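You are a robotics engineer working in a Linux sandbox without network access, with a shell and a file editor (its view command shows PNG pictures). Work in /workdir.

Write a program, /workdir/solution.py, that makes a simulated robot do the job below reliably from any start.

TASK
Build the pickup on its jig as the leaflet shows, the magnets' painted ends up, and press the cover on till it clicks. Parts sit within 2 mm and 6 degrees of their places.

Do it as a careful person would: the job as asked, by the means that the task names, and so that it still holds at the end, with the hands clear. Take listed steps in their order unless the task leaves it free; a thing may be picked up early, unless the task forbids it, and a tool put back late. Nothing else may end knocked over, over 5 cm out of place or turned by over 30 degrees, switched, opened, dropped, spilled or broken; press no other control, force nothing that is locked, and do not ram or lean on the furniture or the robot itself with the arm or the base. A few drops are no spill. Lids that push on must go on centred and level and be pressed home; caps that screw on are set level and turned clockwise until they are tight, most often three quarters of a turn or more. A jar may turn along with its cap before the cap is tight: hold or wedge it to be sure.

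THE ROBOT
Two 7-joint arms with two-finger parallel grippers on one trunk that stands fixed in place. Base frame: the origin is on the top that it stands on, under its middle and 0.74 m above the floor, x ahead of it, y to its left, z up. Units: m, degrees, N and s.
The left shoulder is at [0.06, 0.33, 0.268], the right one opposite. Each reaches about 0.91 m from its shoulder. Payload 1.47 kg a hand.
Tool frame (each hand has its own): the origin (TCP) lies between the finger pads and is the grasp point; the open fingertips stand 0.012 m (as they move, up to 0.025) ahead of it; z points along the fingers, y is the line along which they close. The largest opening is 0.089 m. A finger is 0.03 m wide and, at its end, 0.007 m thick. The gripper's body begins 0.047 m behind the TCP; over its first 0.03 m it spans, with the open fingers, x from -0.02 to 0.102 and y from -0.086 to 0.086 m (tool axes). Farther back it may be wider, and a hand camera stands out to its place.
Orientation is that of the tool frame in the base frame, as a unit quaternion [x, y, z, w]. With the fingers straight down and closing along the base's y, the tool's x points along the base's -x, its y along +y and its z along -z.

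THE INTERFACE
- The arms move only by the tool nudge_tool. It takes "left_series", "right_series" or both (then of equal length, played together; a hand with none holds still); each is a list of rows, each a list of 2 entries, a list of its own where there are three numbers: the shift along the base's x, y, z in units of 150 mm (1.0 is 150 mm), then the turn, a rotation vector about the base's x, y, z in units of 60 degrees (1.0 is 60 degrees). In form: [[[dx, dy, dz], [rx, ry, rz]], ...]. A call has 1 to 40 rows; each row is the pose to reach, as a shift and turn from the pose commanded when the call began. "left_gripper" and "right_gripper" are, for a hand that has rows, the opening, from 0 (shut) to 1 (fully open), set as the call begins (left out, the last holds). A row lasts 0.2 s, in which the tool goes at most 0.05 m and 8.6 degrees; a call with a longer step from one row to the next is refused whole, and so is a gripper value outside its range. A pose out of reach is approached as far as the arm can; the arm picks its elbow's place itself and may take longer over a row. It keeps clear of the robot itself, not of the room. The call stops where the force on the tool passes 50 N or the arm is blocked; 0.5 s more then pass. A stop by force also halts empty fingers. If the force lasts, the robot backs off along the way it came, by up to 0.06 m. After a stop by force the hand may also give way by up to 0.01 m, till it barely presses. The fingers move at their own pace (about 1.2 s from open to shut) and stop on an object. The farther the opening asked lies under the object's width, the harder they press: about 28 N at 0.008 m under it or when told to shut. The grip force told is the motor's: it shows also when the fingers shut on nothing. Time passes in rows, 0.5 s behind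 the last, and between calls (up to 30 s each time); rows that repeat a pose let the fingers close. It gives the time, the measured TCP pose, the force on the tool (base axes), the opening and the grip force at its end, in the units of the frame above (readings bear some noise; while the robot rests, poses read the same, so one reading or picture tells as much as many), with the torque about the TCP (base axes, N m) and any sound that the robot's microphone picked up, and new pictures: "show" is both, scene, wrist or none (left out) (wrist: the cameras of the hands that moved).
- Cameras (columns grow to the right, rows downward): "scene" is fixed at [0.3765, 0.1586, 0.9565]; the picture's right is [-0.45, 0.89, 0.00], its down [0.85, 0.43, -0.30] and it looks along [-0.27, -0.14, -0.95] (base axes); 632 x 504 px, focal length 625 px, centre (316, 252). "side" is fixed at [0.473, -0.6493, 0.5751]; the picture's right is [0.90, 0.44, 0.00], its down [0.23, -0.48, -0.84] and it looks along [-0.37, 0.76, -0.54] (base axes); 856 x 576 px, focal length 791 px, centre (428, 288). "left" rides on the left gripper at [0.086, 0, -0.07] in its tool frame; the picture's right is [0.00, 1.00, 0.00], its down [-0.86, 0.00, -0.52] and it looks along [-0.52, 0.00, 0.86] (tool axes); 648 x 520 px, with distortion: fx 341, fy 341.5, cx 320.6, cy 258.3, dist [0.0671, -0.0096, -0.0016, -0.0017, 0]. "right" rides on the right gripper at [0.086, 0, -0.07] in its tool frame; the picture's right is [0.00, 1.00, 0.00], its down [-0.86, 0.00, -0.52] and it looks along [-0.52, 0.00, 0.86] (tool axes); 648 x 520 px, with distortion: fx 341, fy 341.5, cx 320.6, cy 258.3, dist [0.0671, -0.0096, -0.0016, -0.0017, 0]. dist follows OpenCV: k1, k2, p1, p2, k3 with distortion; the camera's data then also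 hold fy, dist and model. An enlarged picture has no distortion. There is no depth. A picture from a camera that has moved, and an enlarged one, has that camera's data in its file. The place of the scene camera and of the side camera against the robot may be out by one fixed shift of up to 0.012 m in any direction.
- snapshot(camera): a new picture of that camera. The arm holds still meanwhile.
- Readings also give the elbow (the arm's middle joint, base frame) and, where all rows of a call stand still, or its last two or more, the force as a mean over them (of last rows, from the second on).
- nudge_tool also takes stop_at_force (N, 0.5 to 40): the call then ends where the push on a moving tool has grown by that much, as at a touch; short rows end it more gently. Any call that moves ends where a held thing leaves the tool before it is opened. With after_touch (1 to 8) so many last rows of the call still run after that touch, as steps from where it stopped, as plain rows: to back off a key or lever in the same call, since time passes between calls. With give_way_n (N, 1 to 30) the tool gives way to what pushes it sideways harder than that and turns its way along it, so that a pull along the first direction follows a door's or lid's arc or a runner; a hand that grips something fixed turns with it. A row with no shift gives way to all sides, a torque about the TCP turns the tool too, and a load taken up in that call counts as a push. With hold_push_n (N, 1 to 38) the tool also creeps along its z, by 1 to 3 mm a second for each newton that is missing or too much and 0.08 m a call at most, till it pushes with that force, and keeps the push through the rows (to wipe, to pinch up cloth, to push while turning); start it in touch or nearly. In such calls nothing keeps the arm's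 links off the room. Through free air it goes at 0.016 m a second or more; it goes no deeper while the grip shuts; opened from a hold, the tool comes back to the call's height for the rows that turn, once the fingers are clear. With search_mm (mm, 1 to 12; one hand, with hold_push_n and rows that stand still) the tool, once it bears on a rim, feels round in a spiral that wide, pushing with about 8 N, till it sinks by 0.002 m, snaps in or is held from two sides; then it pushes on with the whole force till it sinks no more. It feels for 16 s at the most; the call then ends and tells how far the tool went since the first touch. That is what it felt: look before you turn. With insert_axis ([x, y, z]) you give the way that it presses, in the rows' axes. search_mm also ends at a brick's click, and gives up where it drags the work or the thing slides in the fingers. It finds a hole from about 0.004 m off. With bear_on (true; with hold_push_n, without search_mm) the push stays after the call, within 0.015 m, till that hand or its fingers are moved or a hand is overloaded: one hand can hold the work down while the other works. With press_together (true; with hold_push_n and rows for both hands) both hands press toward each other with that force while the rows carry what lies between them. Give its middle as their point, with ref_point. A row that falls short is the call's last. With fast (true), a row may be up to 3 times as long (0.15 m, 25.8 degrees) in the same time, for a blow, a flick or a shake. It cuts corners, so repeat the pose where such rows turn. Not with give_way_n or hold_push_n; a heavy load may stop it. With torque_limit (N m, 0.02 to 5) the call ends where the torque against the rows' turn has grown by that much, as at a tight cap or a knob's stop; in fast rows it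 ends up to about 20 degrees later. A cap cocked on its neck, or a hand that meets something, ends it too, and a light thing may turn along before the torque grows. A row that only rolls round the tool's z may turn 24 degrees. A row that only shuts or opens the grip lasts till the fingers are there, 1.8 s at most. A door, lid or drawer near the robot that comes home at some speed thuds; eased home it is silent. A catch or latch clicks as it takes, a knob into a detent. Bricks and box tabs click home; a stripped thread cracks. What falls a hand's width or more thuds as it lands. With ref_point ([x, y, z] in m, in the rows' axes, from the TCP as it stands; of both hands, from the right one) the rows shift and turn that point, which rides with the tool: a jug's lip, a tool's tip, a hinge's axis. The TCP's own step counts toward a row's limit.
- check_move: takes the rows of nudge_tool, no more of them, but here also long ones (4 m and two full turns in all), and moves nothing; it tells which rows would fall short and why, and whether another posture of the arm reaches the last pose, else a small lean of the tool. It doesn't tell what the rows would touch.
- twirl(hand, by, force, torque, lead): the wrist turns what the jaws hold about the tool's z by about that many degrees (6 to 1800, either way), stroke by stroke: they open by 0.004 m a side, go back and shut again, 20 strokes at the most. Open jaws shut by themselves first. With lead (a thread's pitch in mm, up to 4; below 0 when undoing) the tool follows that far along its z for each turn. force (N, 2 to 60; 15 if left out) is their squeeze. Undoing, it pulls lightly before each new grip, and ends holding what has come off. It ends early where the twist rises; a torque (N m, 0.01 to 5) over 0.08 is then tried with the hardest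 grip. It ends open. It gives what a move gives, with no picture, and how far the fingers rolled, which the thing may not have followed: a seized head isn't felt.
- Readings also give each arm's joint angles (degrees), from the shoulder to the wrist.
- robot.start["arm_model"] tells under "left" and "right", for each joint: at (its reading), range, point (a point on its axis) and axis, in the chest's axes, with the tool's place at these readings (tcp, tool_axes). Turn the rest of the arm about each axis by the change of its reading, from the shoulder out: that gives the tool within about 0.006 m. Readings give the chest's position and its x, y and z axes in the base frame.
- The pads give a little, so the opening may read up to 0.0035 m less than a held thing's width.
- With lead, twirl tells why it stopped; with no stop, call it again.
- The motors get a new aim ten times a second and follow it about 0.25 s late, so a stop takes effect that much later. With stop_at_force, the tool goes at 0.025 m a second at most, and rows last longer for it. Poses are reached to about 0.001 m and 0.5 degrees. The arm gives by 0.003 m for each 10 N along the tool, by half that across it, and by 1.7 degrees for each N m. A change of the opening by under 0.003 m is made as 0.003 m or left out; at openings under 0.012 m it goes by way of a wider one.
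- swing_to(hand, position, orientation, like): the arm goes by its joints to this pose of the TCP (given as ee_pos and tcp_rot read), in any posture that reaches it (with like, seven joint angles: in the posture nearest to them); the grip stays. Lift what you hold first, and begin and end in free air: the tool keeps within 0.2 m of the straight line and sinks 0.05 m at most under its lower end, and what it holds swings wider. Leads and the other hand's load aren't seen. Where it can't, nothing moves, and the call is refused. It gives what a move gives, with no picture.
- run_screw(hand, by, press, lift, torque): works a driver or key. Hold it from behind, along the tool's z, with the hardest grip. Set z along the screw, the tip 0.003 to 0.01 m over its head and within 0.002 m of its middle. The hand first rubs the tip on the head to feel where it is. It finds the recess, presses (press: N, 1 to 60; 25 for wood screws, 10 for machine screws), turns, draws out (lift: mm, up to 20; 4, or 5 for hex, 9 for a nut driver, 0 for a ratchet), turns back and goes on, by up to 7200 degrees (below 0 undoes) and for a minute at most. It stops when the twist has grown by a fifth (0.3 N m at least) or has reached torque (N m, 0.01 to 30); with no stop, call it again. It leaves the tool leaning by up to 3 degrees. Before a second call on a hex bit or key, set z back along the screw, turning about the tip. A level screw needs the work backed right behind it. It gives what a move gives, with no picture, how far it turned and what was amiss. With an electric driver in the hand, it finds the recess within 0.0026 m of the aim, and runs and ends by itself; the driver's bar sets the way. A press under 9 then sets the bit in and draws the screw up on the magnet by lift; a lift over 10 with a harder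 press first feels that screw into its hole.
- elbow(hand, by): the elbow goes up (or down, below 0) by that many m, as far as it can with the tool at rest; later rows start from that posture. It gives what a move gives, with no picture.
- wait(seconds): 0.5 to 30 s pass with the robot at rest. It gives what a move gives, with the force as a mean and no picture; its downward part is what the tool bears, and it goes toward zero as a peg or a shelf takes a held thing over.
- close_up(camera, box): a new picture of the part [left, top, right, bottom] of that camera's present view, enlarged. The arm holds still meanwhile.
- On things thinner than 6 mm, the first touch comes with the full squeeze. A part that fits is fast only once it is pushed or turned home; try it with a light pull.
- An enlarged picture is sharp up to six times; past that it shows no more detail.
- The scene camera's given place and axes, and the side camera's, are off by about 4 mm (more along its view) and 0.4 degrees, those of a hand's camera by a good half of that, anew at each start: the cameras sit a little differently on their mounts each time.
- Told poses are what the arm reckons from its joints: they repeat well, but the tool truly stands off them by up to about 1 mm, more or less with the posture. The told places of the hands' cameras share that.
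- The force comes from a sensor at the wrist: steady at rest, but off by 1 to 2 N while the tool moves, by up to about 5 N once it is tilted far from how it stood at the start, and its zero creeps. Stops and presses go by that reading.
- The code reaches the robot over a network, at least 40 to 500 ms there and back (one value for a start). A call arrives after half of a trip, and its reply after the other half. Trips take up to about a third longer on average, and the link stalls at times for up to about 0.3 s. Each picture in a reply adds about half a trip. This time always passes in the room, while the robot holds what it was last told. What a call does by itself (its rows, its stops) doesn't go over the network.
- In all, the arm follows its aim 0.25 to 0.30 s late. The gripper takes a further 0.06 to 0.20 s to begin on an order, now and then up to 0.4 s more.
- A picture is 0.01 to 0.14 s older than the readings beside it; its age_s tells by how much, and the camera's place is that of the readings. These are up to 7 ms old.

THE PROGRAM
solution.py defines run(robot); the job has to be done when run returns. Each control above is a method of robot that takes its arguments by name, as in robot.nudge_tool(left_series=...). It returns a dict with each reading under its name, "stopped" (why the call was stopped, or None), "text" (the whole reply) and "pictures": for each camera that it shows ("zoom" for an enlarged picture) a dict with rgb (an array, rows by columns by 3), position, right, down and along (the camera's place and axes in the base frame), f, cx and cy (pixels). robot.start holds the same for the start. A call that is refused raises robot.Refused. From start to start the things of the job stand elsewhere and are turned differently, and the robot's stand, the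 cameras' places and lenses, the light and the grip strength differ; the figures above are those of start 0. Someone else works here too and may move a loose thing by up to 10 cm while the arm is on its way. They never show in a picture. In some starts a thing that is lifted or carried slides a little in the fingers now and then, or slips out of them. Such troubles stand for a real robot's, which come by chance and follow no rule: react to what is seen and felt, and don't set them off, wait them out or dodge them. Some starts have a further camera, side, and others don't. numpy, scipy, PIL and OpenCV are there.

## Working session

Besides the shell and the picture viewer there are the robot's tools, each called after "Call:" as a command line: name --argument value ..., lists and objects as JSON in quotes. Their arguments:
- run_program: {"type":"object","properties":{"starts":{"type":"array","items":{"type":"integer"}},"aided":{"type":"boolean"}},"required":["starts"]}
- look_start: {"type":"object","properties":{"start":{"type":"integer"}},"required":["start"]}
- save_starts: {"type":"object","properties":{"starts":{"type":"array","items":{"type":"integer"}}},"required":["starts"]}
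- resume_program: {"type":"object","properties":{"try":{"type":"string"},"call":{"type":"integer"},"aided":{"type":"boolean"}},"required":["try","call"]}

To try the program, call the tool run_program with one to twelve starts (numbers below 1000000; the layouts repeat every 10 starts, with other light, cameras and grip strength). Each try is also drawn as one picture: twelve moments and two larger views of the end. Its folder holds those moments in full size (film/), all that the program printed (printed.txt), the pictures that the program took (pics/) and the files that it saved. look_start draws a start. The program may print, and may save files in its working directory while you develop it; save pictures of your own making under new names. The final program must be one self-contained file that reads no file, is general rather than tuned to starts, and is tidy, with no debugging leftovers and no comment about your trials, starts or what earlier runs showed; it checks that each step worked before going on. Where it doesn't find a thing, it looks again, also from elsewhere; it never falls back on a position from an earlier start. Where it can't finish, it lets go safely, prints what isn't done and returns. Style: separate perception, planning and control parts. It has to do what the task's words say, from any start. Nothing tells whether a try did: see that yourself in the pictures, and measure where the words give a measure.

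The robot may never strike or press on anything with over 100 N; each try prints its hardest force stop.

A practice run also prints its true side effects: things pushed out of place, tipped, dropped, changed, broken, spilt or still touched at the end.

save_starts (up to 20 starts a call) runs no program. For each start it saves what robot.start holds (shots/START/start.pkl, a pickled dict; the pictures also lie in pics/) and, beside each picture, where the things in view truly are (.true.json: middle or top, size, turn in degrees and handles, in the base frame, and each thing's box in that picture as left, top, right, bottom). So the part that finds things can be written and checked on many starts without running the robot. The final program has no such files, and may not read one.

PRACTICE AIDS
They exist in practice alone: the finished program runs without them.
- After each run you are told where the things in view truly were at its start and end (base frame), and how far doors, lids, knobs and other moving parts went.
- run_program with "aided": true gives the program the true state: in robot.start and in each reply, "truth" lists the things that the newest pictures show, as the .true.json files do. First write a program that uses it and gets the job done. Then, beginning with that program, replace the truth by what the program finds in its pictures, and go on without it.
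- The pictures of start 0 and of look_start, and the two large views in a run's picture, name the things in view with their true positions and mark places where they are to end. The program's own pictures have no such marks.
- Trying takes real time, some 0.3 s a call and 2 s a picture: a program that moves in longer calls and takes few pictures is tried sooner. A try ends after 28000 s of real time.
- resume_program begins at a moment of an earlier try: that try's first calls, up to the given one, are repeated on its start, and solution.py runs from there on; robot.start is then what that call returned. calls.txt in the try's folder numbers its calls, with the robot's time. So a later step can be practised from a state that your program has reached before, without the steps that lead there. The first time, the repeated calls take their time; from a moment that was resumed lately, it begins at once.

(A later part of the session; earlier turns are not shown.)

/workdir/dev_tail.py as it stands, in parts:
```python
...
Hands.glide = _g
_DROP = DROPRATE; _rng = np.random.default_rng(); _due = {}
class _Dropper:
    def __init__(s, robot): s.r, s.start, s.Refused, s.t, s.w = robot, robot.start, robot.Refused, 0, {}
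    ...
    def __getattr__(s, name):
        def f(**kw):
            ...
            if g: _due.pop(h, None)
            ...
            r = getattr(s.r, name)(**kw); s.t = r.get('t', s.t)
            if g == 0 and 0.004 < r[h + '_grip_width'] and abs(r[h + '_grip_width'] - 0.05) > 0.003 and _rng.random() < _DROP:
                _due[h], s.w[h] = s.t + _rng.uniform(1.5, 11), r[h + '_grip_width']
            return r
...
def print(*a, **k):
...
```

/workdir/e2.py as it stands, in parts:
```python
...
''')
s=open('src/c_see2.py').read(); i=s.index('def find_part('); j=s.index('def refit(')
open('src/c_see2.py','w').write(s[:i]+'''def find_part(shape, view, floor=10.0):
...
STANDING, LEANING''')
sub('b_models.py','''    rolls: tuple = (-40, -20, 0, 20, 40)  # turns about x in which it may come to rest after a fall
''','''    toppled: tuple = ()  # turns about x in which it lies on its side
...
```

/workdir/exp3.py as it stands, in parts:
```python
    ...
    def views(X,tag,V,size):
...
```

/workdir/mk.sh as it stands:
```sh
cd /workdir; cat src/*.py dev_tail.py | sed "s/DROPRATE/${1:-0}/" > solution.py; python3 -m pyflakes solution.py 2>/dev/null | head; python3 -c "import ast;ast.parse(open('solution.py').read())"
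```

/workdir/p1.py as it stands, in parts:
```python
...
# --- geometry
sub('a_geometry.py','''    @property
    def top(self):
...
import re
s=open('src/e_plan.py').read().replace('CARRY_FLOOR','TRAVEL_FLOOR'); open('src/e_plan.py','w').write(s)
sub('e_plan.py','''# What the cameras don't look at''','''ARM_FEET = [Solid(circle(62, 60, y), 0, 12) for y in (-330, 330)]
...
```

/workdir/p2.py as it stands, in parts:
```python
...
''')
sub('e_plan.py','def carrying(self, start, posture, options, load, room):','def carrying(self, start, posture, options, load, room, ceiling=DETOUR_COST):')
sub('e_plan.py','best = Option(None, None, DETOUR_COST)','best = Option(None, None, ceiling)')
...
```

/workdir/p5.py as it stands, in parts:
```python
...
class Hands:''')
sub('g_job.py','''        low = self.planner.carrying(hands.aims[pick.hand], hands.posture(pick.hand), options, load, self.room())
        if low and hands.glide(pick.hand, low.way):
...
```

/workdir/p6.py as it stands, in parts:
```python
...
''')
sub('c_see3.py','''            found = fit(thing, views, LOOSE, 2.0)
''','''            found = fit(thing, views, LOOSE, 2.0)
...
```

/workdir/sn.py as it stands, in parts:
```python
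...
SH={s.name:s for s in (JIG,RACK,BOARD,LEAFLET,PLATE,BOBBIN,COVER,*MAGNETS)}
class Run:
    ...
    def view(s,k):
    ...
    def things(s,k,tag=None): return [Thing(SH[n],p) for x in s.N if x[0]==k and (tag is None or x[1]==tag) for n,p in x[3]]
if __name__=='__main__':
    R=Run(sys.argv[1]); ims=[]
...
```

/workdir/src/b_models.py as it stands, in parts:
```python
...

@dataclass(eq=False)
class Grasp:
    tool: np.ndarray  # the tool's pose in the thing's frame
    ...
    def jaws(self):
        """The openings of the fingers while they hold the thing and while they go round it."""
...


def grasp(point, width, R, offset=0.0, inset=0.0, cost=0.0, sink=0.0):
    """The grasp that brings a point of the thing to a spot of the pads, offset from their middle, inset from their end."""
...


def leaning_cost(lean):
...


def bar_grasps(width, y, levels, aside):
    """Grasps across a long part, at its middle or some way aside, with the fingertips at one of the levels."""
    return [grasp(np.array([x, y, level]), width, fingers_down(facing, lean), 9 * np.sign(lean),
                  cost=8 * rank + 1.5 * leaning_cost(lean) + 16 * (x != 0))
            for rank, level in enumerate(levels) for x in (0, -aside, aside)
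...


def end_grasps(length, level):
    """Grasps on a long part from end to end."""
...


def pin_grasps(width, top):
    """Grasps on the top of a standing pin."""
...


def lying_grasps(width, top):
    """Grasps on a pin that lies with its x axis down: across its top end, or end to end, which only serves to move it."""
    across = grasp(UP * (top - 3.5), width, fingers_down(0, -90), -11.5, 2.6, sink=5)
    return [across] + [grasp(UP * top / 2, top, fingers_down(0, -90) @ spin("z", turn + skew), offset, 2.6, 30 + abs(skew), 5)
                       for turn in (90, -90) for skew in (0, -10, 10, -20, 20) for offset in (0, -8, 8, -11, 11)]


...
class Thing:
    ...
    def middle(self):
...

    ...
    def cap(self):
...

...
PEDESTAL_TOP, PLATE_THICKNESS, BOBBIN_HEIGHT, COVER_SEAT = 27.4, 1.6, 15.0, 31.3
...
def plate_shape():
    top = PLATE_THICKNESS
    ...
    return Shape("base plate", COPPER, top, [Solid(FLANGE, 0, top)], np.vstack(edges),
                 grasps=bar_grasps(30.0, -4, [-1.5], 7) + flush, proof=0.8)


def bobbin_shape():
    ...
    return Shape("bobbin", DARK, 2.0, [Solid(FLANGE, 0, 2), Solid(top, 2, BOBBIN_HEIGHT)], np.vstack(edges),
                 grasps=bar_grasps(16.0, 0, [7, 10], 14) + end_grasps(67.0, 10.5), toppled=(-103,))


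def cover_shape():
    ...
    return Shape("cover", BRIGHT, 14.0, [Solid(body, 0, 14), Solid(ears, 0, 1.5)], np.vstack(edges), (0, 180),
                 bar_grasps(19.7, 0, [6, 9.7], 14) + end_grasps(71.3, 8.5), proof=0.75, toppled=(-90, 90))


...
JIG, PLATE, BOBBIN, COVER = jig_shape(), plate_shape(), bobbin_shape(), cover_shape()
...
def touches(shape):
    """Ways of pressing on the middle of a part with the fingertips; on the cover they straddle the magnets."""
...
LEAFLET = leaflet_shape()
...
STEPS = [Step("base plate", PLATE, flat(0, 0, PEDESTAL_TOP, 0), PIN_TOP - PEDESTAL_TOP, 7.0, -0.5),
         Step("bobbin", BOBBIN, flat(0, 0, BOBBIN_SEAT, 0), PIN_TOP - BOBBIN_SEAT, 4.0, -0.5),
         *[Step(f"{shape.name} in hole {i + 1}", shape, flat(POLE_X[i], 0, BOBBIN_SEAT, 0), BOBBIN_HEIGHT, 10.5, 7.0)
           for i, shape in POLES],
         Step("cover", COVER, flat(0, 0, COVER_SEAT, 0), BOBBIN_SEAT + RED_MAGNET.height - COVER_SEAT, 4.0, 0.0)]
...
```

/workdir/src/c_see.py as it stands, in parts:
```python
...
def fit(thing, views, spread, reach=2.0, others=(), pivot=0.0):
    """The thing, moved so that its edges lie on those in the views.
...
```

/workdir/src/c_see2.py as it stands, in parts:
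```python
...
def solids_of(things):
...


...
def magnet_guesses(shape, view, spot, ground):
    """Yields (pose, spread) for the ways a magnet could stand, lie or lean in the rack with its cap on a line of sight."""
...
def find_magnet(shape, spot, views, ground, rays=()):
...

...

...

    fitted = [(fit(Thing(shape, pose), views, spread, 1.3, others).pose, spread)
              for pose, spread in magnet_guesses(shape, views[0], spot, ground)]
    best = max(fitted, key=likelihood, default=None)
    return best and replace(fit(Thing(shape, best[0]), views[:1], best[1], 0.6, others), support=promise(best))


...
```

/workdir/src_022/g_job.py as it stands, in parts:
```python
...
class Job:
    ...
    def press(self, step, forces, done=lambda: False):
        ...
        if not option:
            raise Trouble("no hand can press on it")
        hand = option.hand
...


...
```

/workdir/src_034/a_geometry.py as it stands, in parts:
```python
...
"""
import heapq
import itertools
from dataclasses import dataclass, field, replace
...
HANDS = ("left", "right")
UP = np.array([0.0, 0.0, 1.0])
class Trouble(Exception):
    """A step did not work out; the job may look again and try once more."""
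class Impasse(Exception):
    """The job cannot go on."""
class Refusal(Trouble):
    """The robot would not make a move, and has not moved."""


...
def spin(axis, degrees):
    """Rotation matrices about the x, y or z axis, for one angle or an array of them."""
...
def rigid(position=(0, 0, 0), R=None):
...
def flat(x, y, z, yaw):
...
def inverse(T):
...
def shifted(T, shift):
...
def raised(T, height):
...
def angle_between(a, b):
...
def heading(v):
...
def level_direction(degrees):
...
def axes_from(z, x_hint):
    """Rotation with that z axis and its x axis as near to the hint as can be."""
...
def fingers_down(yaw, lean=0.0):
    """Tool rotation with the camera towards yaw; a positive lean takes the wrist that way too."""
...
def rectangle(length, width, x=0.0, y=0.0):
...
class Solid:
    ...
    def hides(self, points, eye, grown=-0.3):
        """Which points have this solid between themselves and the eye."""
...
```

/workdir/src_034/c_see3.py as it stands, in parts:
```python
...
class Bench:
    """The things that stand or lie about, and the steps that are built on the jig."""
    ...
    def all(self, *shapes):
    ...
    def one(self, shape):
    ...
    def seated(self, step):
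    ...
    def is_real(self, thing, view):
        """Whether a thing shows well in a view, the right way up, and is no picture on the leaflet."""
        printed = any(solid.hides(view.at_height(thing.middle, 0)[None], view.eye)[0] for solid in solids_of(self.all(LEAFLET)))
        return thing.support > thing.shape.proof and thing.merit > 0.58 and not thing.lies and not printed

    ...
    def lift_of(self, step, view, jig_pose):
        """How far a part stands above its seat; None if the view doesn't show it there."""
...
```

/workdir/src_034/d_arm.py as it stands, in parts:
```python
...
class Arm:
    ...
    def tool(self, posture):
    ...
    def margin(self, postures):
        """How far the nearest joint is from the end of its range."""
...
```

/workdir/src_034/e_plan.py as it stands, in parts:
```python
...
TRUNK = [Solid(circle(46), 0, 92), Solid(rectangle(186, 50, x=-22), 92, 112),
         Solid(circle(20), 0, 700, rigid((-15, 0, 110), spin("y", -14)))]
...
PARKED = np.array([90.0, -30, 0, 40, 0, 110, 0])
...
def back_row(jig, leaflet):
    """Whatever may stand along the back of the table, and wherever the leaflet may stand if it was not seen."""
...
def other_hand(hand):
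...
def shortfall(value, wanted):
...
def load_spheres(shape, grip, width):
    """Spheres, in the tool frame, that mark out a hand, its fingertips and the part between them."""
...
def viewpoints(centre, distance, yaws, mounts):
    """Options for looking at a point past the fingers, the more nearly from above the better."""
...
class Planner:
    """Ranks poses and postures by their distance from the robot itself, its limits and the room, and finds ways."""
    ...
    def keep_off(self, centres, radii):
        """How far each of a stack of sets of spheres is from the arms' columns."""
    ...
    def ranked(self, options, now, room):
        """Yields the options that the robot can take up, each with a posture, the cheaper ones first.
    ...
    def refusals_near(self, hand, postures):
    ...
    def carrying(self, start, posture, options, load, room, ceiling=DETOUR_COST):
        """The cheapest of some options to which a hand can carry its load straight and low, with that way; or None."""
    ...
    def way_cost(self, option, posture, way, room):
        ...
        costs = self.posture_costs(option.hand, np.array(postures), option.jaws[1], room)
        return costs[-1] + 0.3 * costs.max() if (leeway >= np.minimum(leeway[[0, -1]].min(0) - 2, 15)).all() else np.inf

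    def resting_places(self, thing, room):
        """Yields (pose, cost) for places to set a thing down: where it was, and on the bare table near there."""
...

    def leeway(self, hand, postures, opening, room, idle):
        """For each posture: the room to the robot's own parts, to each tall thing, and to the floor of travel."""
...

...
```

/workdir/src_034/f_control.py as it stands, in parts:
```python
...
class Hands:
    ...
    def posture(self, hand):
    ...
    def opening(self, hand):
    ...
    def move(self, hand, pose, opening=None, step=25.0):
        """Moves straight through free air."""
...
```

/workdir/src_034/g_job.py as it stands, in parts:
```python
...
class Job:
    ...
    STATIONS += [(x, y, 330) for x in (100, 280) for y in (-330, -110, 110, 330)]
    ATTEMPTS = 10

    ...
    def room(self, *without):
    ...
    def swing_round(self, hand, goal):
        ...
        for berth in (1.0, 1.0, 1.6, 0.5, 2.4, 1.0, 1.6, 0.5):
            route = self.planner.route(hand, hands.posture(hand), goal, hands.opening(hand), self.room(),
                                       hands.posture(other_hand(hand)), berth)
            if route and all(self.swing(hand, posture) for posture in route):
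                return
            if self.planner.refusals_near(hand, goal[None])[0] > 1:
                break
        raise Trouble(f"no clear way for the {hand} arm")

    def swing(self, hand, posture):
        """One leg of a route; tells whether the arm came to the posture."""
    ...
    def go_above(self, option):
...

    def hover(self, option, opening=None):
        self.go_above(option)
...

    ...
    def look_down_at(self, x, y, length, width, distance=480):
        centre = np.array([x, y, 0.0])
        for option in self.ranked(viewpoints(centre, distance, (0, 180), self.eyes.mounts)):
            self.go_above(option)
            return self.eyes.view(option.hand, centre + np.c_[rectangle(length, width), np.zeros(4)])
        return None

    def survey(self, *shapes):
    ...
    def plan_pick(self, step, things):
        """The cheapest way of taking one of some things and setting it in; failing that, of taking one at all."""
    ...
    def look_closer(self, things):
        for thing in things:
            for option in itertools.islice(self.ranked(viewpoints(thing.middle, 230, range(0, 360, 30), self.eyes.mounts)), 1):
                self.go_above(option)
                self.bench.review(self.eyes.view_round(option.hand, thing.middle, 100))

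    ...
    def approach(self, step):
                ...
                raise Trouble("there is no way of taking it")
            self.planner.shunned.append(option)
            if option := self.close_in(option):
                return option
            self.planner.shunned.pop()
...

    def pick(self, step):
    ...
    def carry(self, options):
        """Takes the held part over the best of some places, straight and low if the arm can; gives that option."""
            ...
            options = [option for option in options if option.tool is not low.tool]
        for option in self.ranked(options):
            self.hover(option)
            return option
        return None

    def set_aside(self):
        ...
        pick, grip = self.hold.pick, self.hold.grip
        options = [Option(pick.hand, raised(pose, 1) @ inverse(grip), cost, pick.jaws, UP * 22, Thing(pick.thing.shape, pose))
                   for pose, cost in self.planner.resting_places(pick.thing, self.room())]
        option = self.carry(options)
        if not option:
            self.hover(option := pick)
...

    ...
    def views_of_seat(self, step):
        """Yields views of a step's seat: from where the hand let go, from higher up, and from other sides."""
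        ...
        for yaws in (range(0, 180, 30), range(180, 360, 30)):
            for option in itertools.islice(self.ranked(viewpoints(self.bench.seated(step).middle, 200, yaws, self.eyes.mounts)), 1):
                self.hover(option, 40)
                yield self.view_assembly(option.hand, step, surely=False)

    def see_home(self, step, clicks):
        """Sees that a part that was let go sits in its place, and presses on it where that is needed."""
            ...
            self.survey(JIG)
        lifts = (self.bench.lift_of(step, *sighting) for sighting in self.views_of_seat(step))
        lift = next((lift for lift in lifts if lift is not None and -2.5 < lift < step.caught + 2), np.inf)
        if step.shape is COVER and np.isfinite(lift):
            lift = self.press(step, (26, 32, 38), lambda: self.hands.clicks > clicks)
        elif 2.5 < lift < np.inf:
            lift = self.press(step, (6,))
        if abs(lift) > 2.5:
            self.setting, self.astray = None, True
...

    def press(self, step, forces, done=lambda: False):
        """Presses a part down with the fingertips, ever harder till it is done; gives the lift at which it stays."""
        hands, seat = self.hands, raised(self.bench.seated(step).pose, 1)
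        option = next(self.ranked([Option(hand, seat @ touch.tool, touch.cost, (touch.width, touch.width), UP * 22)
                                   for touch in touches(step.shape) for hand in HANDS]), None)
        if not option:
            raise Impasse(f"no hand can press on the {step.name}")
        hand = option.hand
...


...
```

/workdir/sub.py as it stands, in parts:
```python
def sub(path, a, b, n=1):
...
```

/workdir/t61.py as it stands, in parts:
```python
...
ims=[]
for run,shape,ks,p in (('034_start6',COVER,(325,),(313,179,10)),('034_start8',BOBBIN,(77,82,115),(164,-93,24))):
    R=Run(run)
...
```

```bash
cd /workdir; cat > e3.py <<'E'
from sub import sub
sub('a_geometry.py','''    """The robot would not make a move, and has not moved."""
''','''    """The robot would not make a move, or no way was found for it."""
''')
sub('b_models.py','''def bar_grasps(width, y, levels, aside):''','''def bar_grasps(width, y, levels, aside, sink=0.0):''')
sub('b_models.py','''cost=8 * rank + 1.5 * leaning_cost(lean) + 16 * (x != 0))''','''cost=8 * rank + 1.5 * leaning_cost(lean) + 16 * (x != 0), sink=sink)''')
sub('b_models.py','''bar_grasps(30.0, -4, [-1.5], 7)''','''bar_grasps(30.0, -4, [-1.5], 7, sink=2)''')
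sub('b_models.py','''def pin_grasps(width, top):''','''def toppled_grasps(length, height, sides):
    """Grasps on a long part with one of its sides down: end to end, to turn it upright, or across, to move it."""
    ends = [grasp(np.array([0, side * depth, 4.2]), length, axes_from((0, side, 0), UP), -15, cost=20 - 4 * depth)
            for side in sides for depth in (5, 3)]
    return ends + [grasp(np.array([x, -2 * side, height / 2]), height, axes_from((0, side, 0), (facing, 0, 0)), cost=150 + abs(x))
                   for side in sides for x in (0, -14, 14) for facing in (1, -1)]


def pin_grasps(width, top):''')
sub('b_models.py','''    """Grasps on a pin that lies with its x axis down: across its top end, or end to end, which only serves to move it."""
    across = grasp(UP * (top - 3.5), width, fingers_down(0, -90), -11.5, 2.6, sink=5)
    return [across] + [grasp(UP * top / 2, top, fingers_down(0, -90) @ spin("z", turn + skew), offset, 2.6, 30 + abs(skew), 5)
                       for turn in (90, -90) for skew in (0, -10, 10, -20, 20) for offset in (0, -8, 8, -11, 11)]
''','''    """Grasps on a pin that lies with its x axis down: across its top end, or in ways that only serve to move it."""
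    down = fingers_down(0, -90)
    across = [grasp(UP * top / 2, width, down @ spin("z", turn), offset, 2.6, 30 + abs(offset), 5)
              for turn in (0, 180) for offset in (0, -8, 8, -15, 15)]
    endwise = [grasp(UP * top / 2, top, down @ spin("z", turn + skew), offset, 2.6, 40 + abs(skew) + abs(offset), 5)
               for turn in (90, -90) for skew in (0, -10, 10, -20, 20) for offset in (0, -8, 8, -12, 12)]
    return [grasp(UP * (top - 3.5), width, down, -11.5, 2.6, sink=5)] + across + endwise
''')
sub('b_models.py','''end_grasps(67.0, 10.5), toppled=(-103,))''','''end_grasps(67.0, 10.5),
                 lying_grasps=toppled_grasps(67.0, BOBBIN_HEIGHT, [1]), toppled=(-103,))''')
sub('b_models.py','''end_grasps(71.3, 8.5), proof=0.75, toppled=(-90, 90))''','''end_grasps(71.3, 8.5), toppled_grasps(71.3, 14.0, [1, -1]),
                 proof=0.75, toppled=(-90, 90))''')
sub('c_see2.py','''    fitted = [(fit(Thing(shape, pose), views, spread, 1.3, others).pose, spread)
              for pose, spread in magnet_guesses(shape, views[0], spot, ground)]
''','''    fitted = [(fit(Thing(shape, pose), views, spread, 1.3, others).pose, spread)
              for pose, spread in magnet_guesses(shape, views[0], spot, ground)
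              if not any(solid.hides(Thing(shape, pose).cap[None], views[0].eye, -3.0)[0] for solid in others)]
''')
sub('c_see3.py','''        """Whether a thing shows well in a view, the right way up, and is no picture on the leaflet."""''','''        """Whether a thing shows well in a view and is no picture on the leaflet."""''')
sub('c_see3.py','''        return thing.support > thing.shape.proof and thing.merit > 0.58 and not thing.lies and not printed''','''        return thing.support > (0.8 if thing.lies else thing.shape.proof) and thing.merit > 0.58 and not printed''')
s=open('src/e_plan.py').read(); i=s.index('    def resting_places('); j=s.index('    def leeway(')
open('src/e_plan.py','w').write(s[:i]+'''    def resting_places(self, pick, grip, room):
        """Yields options for setting a held thing down: where it was, and on the bare table near there."""
        def option(release, rest, cost):
            return Option(pick.hand, raised(release, 1) @ inverse(grip), cost, pick.jaws, UP * 22, Thing(pick.thing.shape, rest))

        yield option(pick.thing.pose, pick.thing.pose, 300)
        for (release, rest, cost), distance, direction in itertools.product(restings(pick.thing), (30, 50, 75), range(0, 360, 30)):
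            shift = distance * level_direction(direction)
            corners = Thing(pick.thing.shape, shifted(rest, shift)).corners
            free = min(self.keep_off(corners[None], np.full(len(corners), 70.0))[0],
                       *(solid.distance(corners).min() - 80 * (solid in TRUNK) for solid in room + TRUNK))
            if free > 3:
                yield option(shifted(release, shift), shifted(rest, shift), cost + distance / 5 + 3 * shortfall(free, 30))

'''+s[j:])
sub('e_plan.py','''@dataclass(eq=False)
class Option:''','''def restings(thing):
    """Ways of setting a thing on the table at its place: the pose to let it go in, the pose it settles in, and a cost.

    A long part that lies on its side is turned so far that it falls upright.
    """
    def lowered(pose):
        return raised(pose, -Thing(thing.shape, pose).corners[:, 2].min())

    level = flat(*thing.middle[:2], 0, heading(thing.pose[:3, 0]))
    if not thing.lies:
        return [(level, level, 0)]
    uprights = [level @ flat(0, 0, 0, turn) for turn in (0, -45, 45, -90, 90) if thing.shape.toppled]
    return [(lowered(thing.pose), lowered(thing.pose), 150)] + [
        (lowered(pose @ rigid(R=spin("x", np.copysign(roll, thing.pose[2, 1])))), pose, roll) for pose in uprights for roll in (28, 38)]


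@dataclass(eq=False)
class Option:''')
sub('e_plan.py','''        return costs[-1] + 0.3 * costs.max() if (leeway >= np.minimum(leeway[[0, -1]].min(0) - 2, 15)).all() else np.inf
''','''        cost = costs[-1] + 0.3 * costs.max() + 8 * shortfall(self.arms[option.hand].margin(np.array(postures)).min(), 10)
        return cost if (leeway >= np.minimum(leeway[[0, -1]].min(0) - 2, 15)).all() else np.inf
''')
sub('g_job.py','''        options = [Option(pick.hand, raised(pose, 1) @ inverse(grip), cost, pick.jaws, UP * 22, Thing(pick.thing.shape, pose))
                   for pose, cost in self.planner.resting_places(pick.thing, self.room())]
        option = self.carry(options)
''','''        option = self.carry(list(self.planner.resting_places(pick, grip, self.room())))
''')
sub('g_job.py','''            route = self.planner.route(hand, hands.posture(hand), goal, hands.opening(hand), self.room(),
                                       hands.posture(other_hand(hand)), berth)
            if route and all(self.swing(hand, posture) for posture in route):
                return
            if self.planner.refusals_near(hand, goal[None])[0] > 1:
                break
        raise Trouble(f"no clear way for the {hand} arm")
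''','''            task = hand, hands.posture(hand), goal, hands.opening(hand), self.room(), hands.posture(other_hand(hand))
            route = self.planner.route(*task, berth) or self.planner.route(*task, berth / 2)
            if route and all(self.swing(hand, posture) for posture in route):
                return
            if not route or self.planner.refusals_near(hand, goal[None])[0] > 1:
                break
        self.planner.refused[hand].append(goal)
        raise Refusal(f"no clear way for the {hand} arm")
''')
sub('g_job.py','''    def hover(self, option, opening=None):''','''    def go_above_best(self, options):
        """Takes a hand over the best of some options to which there is a way; gives that option, or None."""
        for option in itertools.islice(self.ranked(options), 4):
            with contextlib.suppress(Refusal):
                self.go_above(option)
                return option
        return None

    def hover(self, option, opening=None):''')
sub('a_geometry.py','import heapq\n','import contextlib\nimport heapq\n')
sub('g_job.py','''        for option in self.ranked(viewpoints(centre, distance, (0, 180), self.eyes.mounts)):
            self.go_above(option)
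            return self.eyes.view(option.hand, centre + np.c_[rectangle(length, width), np.zeros(4)])
        return None
''','''        option = self.go_above_best(viewpoints(centre, distance, (0, 180), self.eyes.mounts))
        return option and self.eyes.view(option.hand, centre + np.c_[rectangle(length, width), np.zeros(4)])
''')
sub('g_job.py','''            for option in itertools.islice(self.ranked(viewpoints(thing.middle, 230, range(0, 360, 30), self.eyes.mounts)), 1):
                self.go_above(option)
''','''            if option := self.go_above_best(viewpoints(thing.middle, 230, range(0, 360, 30), self.eyes.mounts)):
''')
sub('g_job.py','''        for option in self.ranked(options):
            self.hover(option)
            return option
        return None
''','''        if option := self.go_above_best(options):
            self.hover(option)
        return option
''')
sub('g_job.py','''            for option in itertools.islice(self.ranked(viewpoints(self.bench.seated(step).middle, 200, yaws, self.eyes.mounts)), 1):
''','''            if option := self.go_above_best(viewpoints(self.bench.seated(step).middle, 200, yaws, self.eyes.mounts)):
''')
sub('g_job.py','''    def see_home(self, step, clicks):''','''    def seen_lift(self, step):
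        """How far a part is seen to stand above its seat; infinite if it is not seen there."""
        lifts = (self.bench.lift_of(step, *sighting) for sighting in self.views_of_seat(step))
        return next((lift for lift in lifts if lift is not None and -2.5 < lift < step.caught + 2), np.inf)

    def see_home(self, step, clicks):''')
sub('g_job.py','''        lifts = (self.bench.lift_of(step, *sighting) for sighting in self.views_of_seat(step))
        lift = next((lift for lift in lifts if lift is not None and -2.5 < lift < step.caught + 2), np.inf)
        if step.shape is COVER and np.isfinite(lift):
            lift = self.press(step, (26, 32, 38), lambda: self.hands.clicks > clicks)
        elif 2.5 < lift < np.inf:
            lift = self.press(step, (6,))
''','''        lift = self.seen_lift(step)
        if step.shape is COVER and np.isfinite(lift):
            lift = self.press(step, (26, 32, 38), lambda: self.hands.clicks > clicks)
        elif 2.5 < lift < np.inf:
            self.press(step, (6,))
            lift = self.seen_lift(step)
''')
sub('g_job.py','''        option = next(self.ranked([Option(hand, seat @ touch.tool, touch.cost, (touch.width, touch.width), UP * 22)
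                                   for touch in touches(step.shape) for hand in HANDS]), None)
''','''        option = self.go_above_best([Option(hand, seat @ touch.tool, touch.cost, (touch.width, touch.width), UP * 22)
                                     for touch in touches(step.shape) for hand in HANDS])
''')
sub('g_job.py','''            raise Impasse(f"no hand can press on the {step.name}")''','''            raise Trouble("no hand can press on it")''')
sub('g_job.py','''        self.planner.shunned.append(option)
        self.go_above(option)
        hands.move(hand, option.close, option.jaws[0])''','''        self.planner.shunned.append(option)
        hands.move(hand, option.close, option.jaws[0])''')
sub('g_job.py','ATTEMPTS = 10','ATTEMPTS = 14')
E
python3 e3.py; sh mk.sh; cat > t62.py <<'E'
exec(open('sn.py').read().split("if __name__")[0])
R=Run('034_start6'); P=Planner(R.S); B=Bench()
last=[x for x in R.N if x[1]=='review'][-1]
base=[Thing(SH[n],p) for n,p in last[3] if n in('jig','rack','board','leaflet')]
class H:
    def postures(s): return {h:PARKED for h in HANDS}
j=Job.__new__(Job); j.bench=B; j.planner=P; j.hands=H(); B.things=base; j.behind=back_row(B.one(JIG),B.one(LEAFLET))
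print([(t.shape.name,t.pose[:3,3].round()) for t in base])
rng=np.random.default_rng(int(sys.argv[1]))
for trial in range(10):
    shape,step,roll=[(COVER,STEPS[-1],90),(BOBBIN,STEPS[1],-103)][trial%2]; B.built=STEPS[:STEPS.index(step)]
    while 1:
        pose=flat(rng.uniform(100,330),rng.uniform(-200,250),0,rng.uniform(0,360))@rigid(R=spin('x',roll)); t=Thing(shape,pose); t=Thing(shape,raised(pose,-t.corners[:,2].min()))
        if min(s.distance(t.corners).min() for s in solids_of(base)+TRUNK)>1: break
    B.things=base+[t]; t0=time.time(); o=j.plan_pick(step,[t])
    if not o: print(shape.name,t.middle.round(),'NO PICK'); continue
    B.things=base; grip=inverse(o.grasp.tool); opts=list(P.resting_places(o,grip,j.room())); t1=time.time()
    low=P.carrying(o.close,o.posture,opts,load_spheres(shape,grip,o.grasp.width),j.room()); r=low or next(j.ranked(opts),None)
    print(shape.name,t.middle.round(),o.hand,round(o.cost),o.grasp.width,'low' if low else 'swing',r and (round(r.cost),round(r.thing.tilt),round(Thing(shape,r.tool@grip).tilt),round(angle_between(r.tool[:3,2],-UP))),round(t1-t0,1),round(time.time()-t1,1))
E
python3 t62.py 0
```

```text
[('leaflet', array([410.,  26.,  -2.])), ('rack', array([ 179., -180.,   -0.])), ('jig', array([167.,  29.,   0.])), ('board', array([177., 188.,   0.]))]
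cover [248. -85.  10.] left 1167 14.0 low (157, 90, 90, 0) 1.3 0.1
bobbin [ 304. -186.    9.] left 1025 67.0 low (122, 0, 28, 62) 1.0 1.4
cover [320. 113.  10.] right 1017 71.3 low (77, 0, 28, 62) 1.4 1.0
bobbin [253. -20.   9.] right 1168 15.0 low (158, 103, 103, 13) 0.9 0.1
cover [272.  39.  10.] right 1017 71.3 low (89, 0, 28, 62) 1.3 1.4
bobbin [ 310. -103.    9.] left 1024 67.0 low (73, 0, 28, 62) 0.9 1.5
cover [ 285. -103.   10.] left 1016 71.3 low (101, 0, 28, 62) 1.6 1.8
bobbin [240. -69.   9.] left 1025 67.0 low (48, 0, 28, 62) 1.1 1.1
cover [311.   7.  10.] left 1018 71.3 swing (52, 0, 28, 62) 0.9 1.7
bobbin [ 322. -149.    9.] left 1025 67.0 low (58, 0, 28, 62) 0.8 0.5
```

```bash
cd /workdir; python3 - <<'E'
s=open('dev_tail.py').read()
s=s.replace("_DROP = DROPRATE;","_DROP = DROPRATE; _MODE = 'DROPMODE'\nif 'short' in _MODE: del STEPS[2:8]\n").replace("\n _rng = np","\n_rng = np")
s=s.replace("_rng.random() < _DROP:","_rng.random() < _DROP * (0.5 if abs(r[h + '_grip_width'] - 0.03) < 0.002 else 1):")
s=s.replace("_rng.uniform(1.5, 11)","_rng.uniform(1.5, 9)")
open('dev_tail.py','w').write(s)
m=open('mk.sh').read().replace('sed "s/DROPRATE/${1:-0}/"','sed "s/DROPRATE/${1:-0}/; s/DROPMODE/$2/"'); open('mk.sh','w').write(m)
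E
sh mk.sh 0.72 short; grep -n -A3 "^_DROP" solution.py
```

```text
2253:_DROP = 0.72; _MODE = 'short'
2254-if 'short' in _MODE: del STEPS[2:8]
2255-_rng = np.random.default_rng(); _due = {}
2256-class _Dropper:
```

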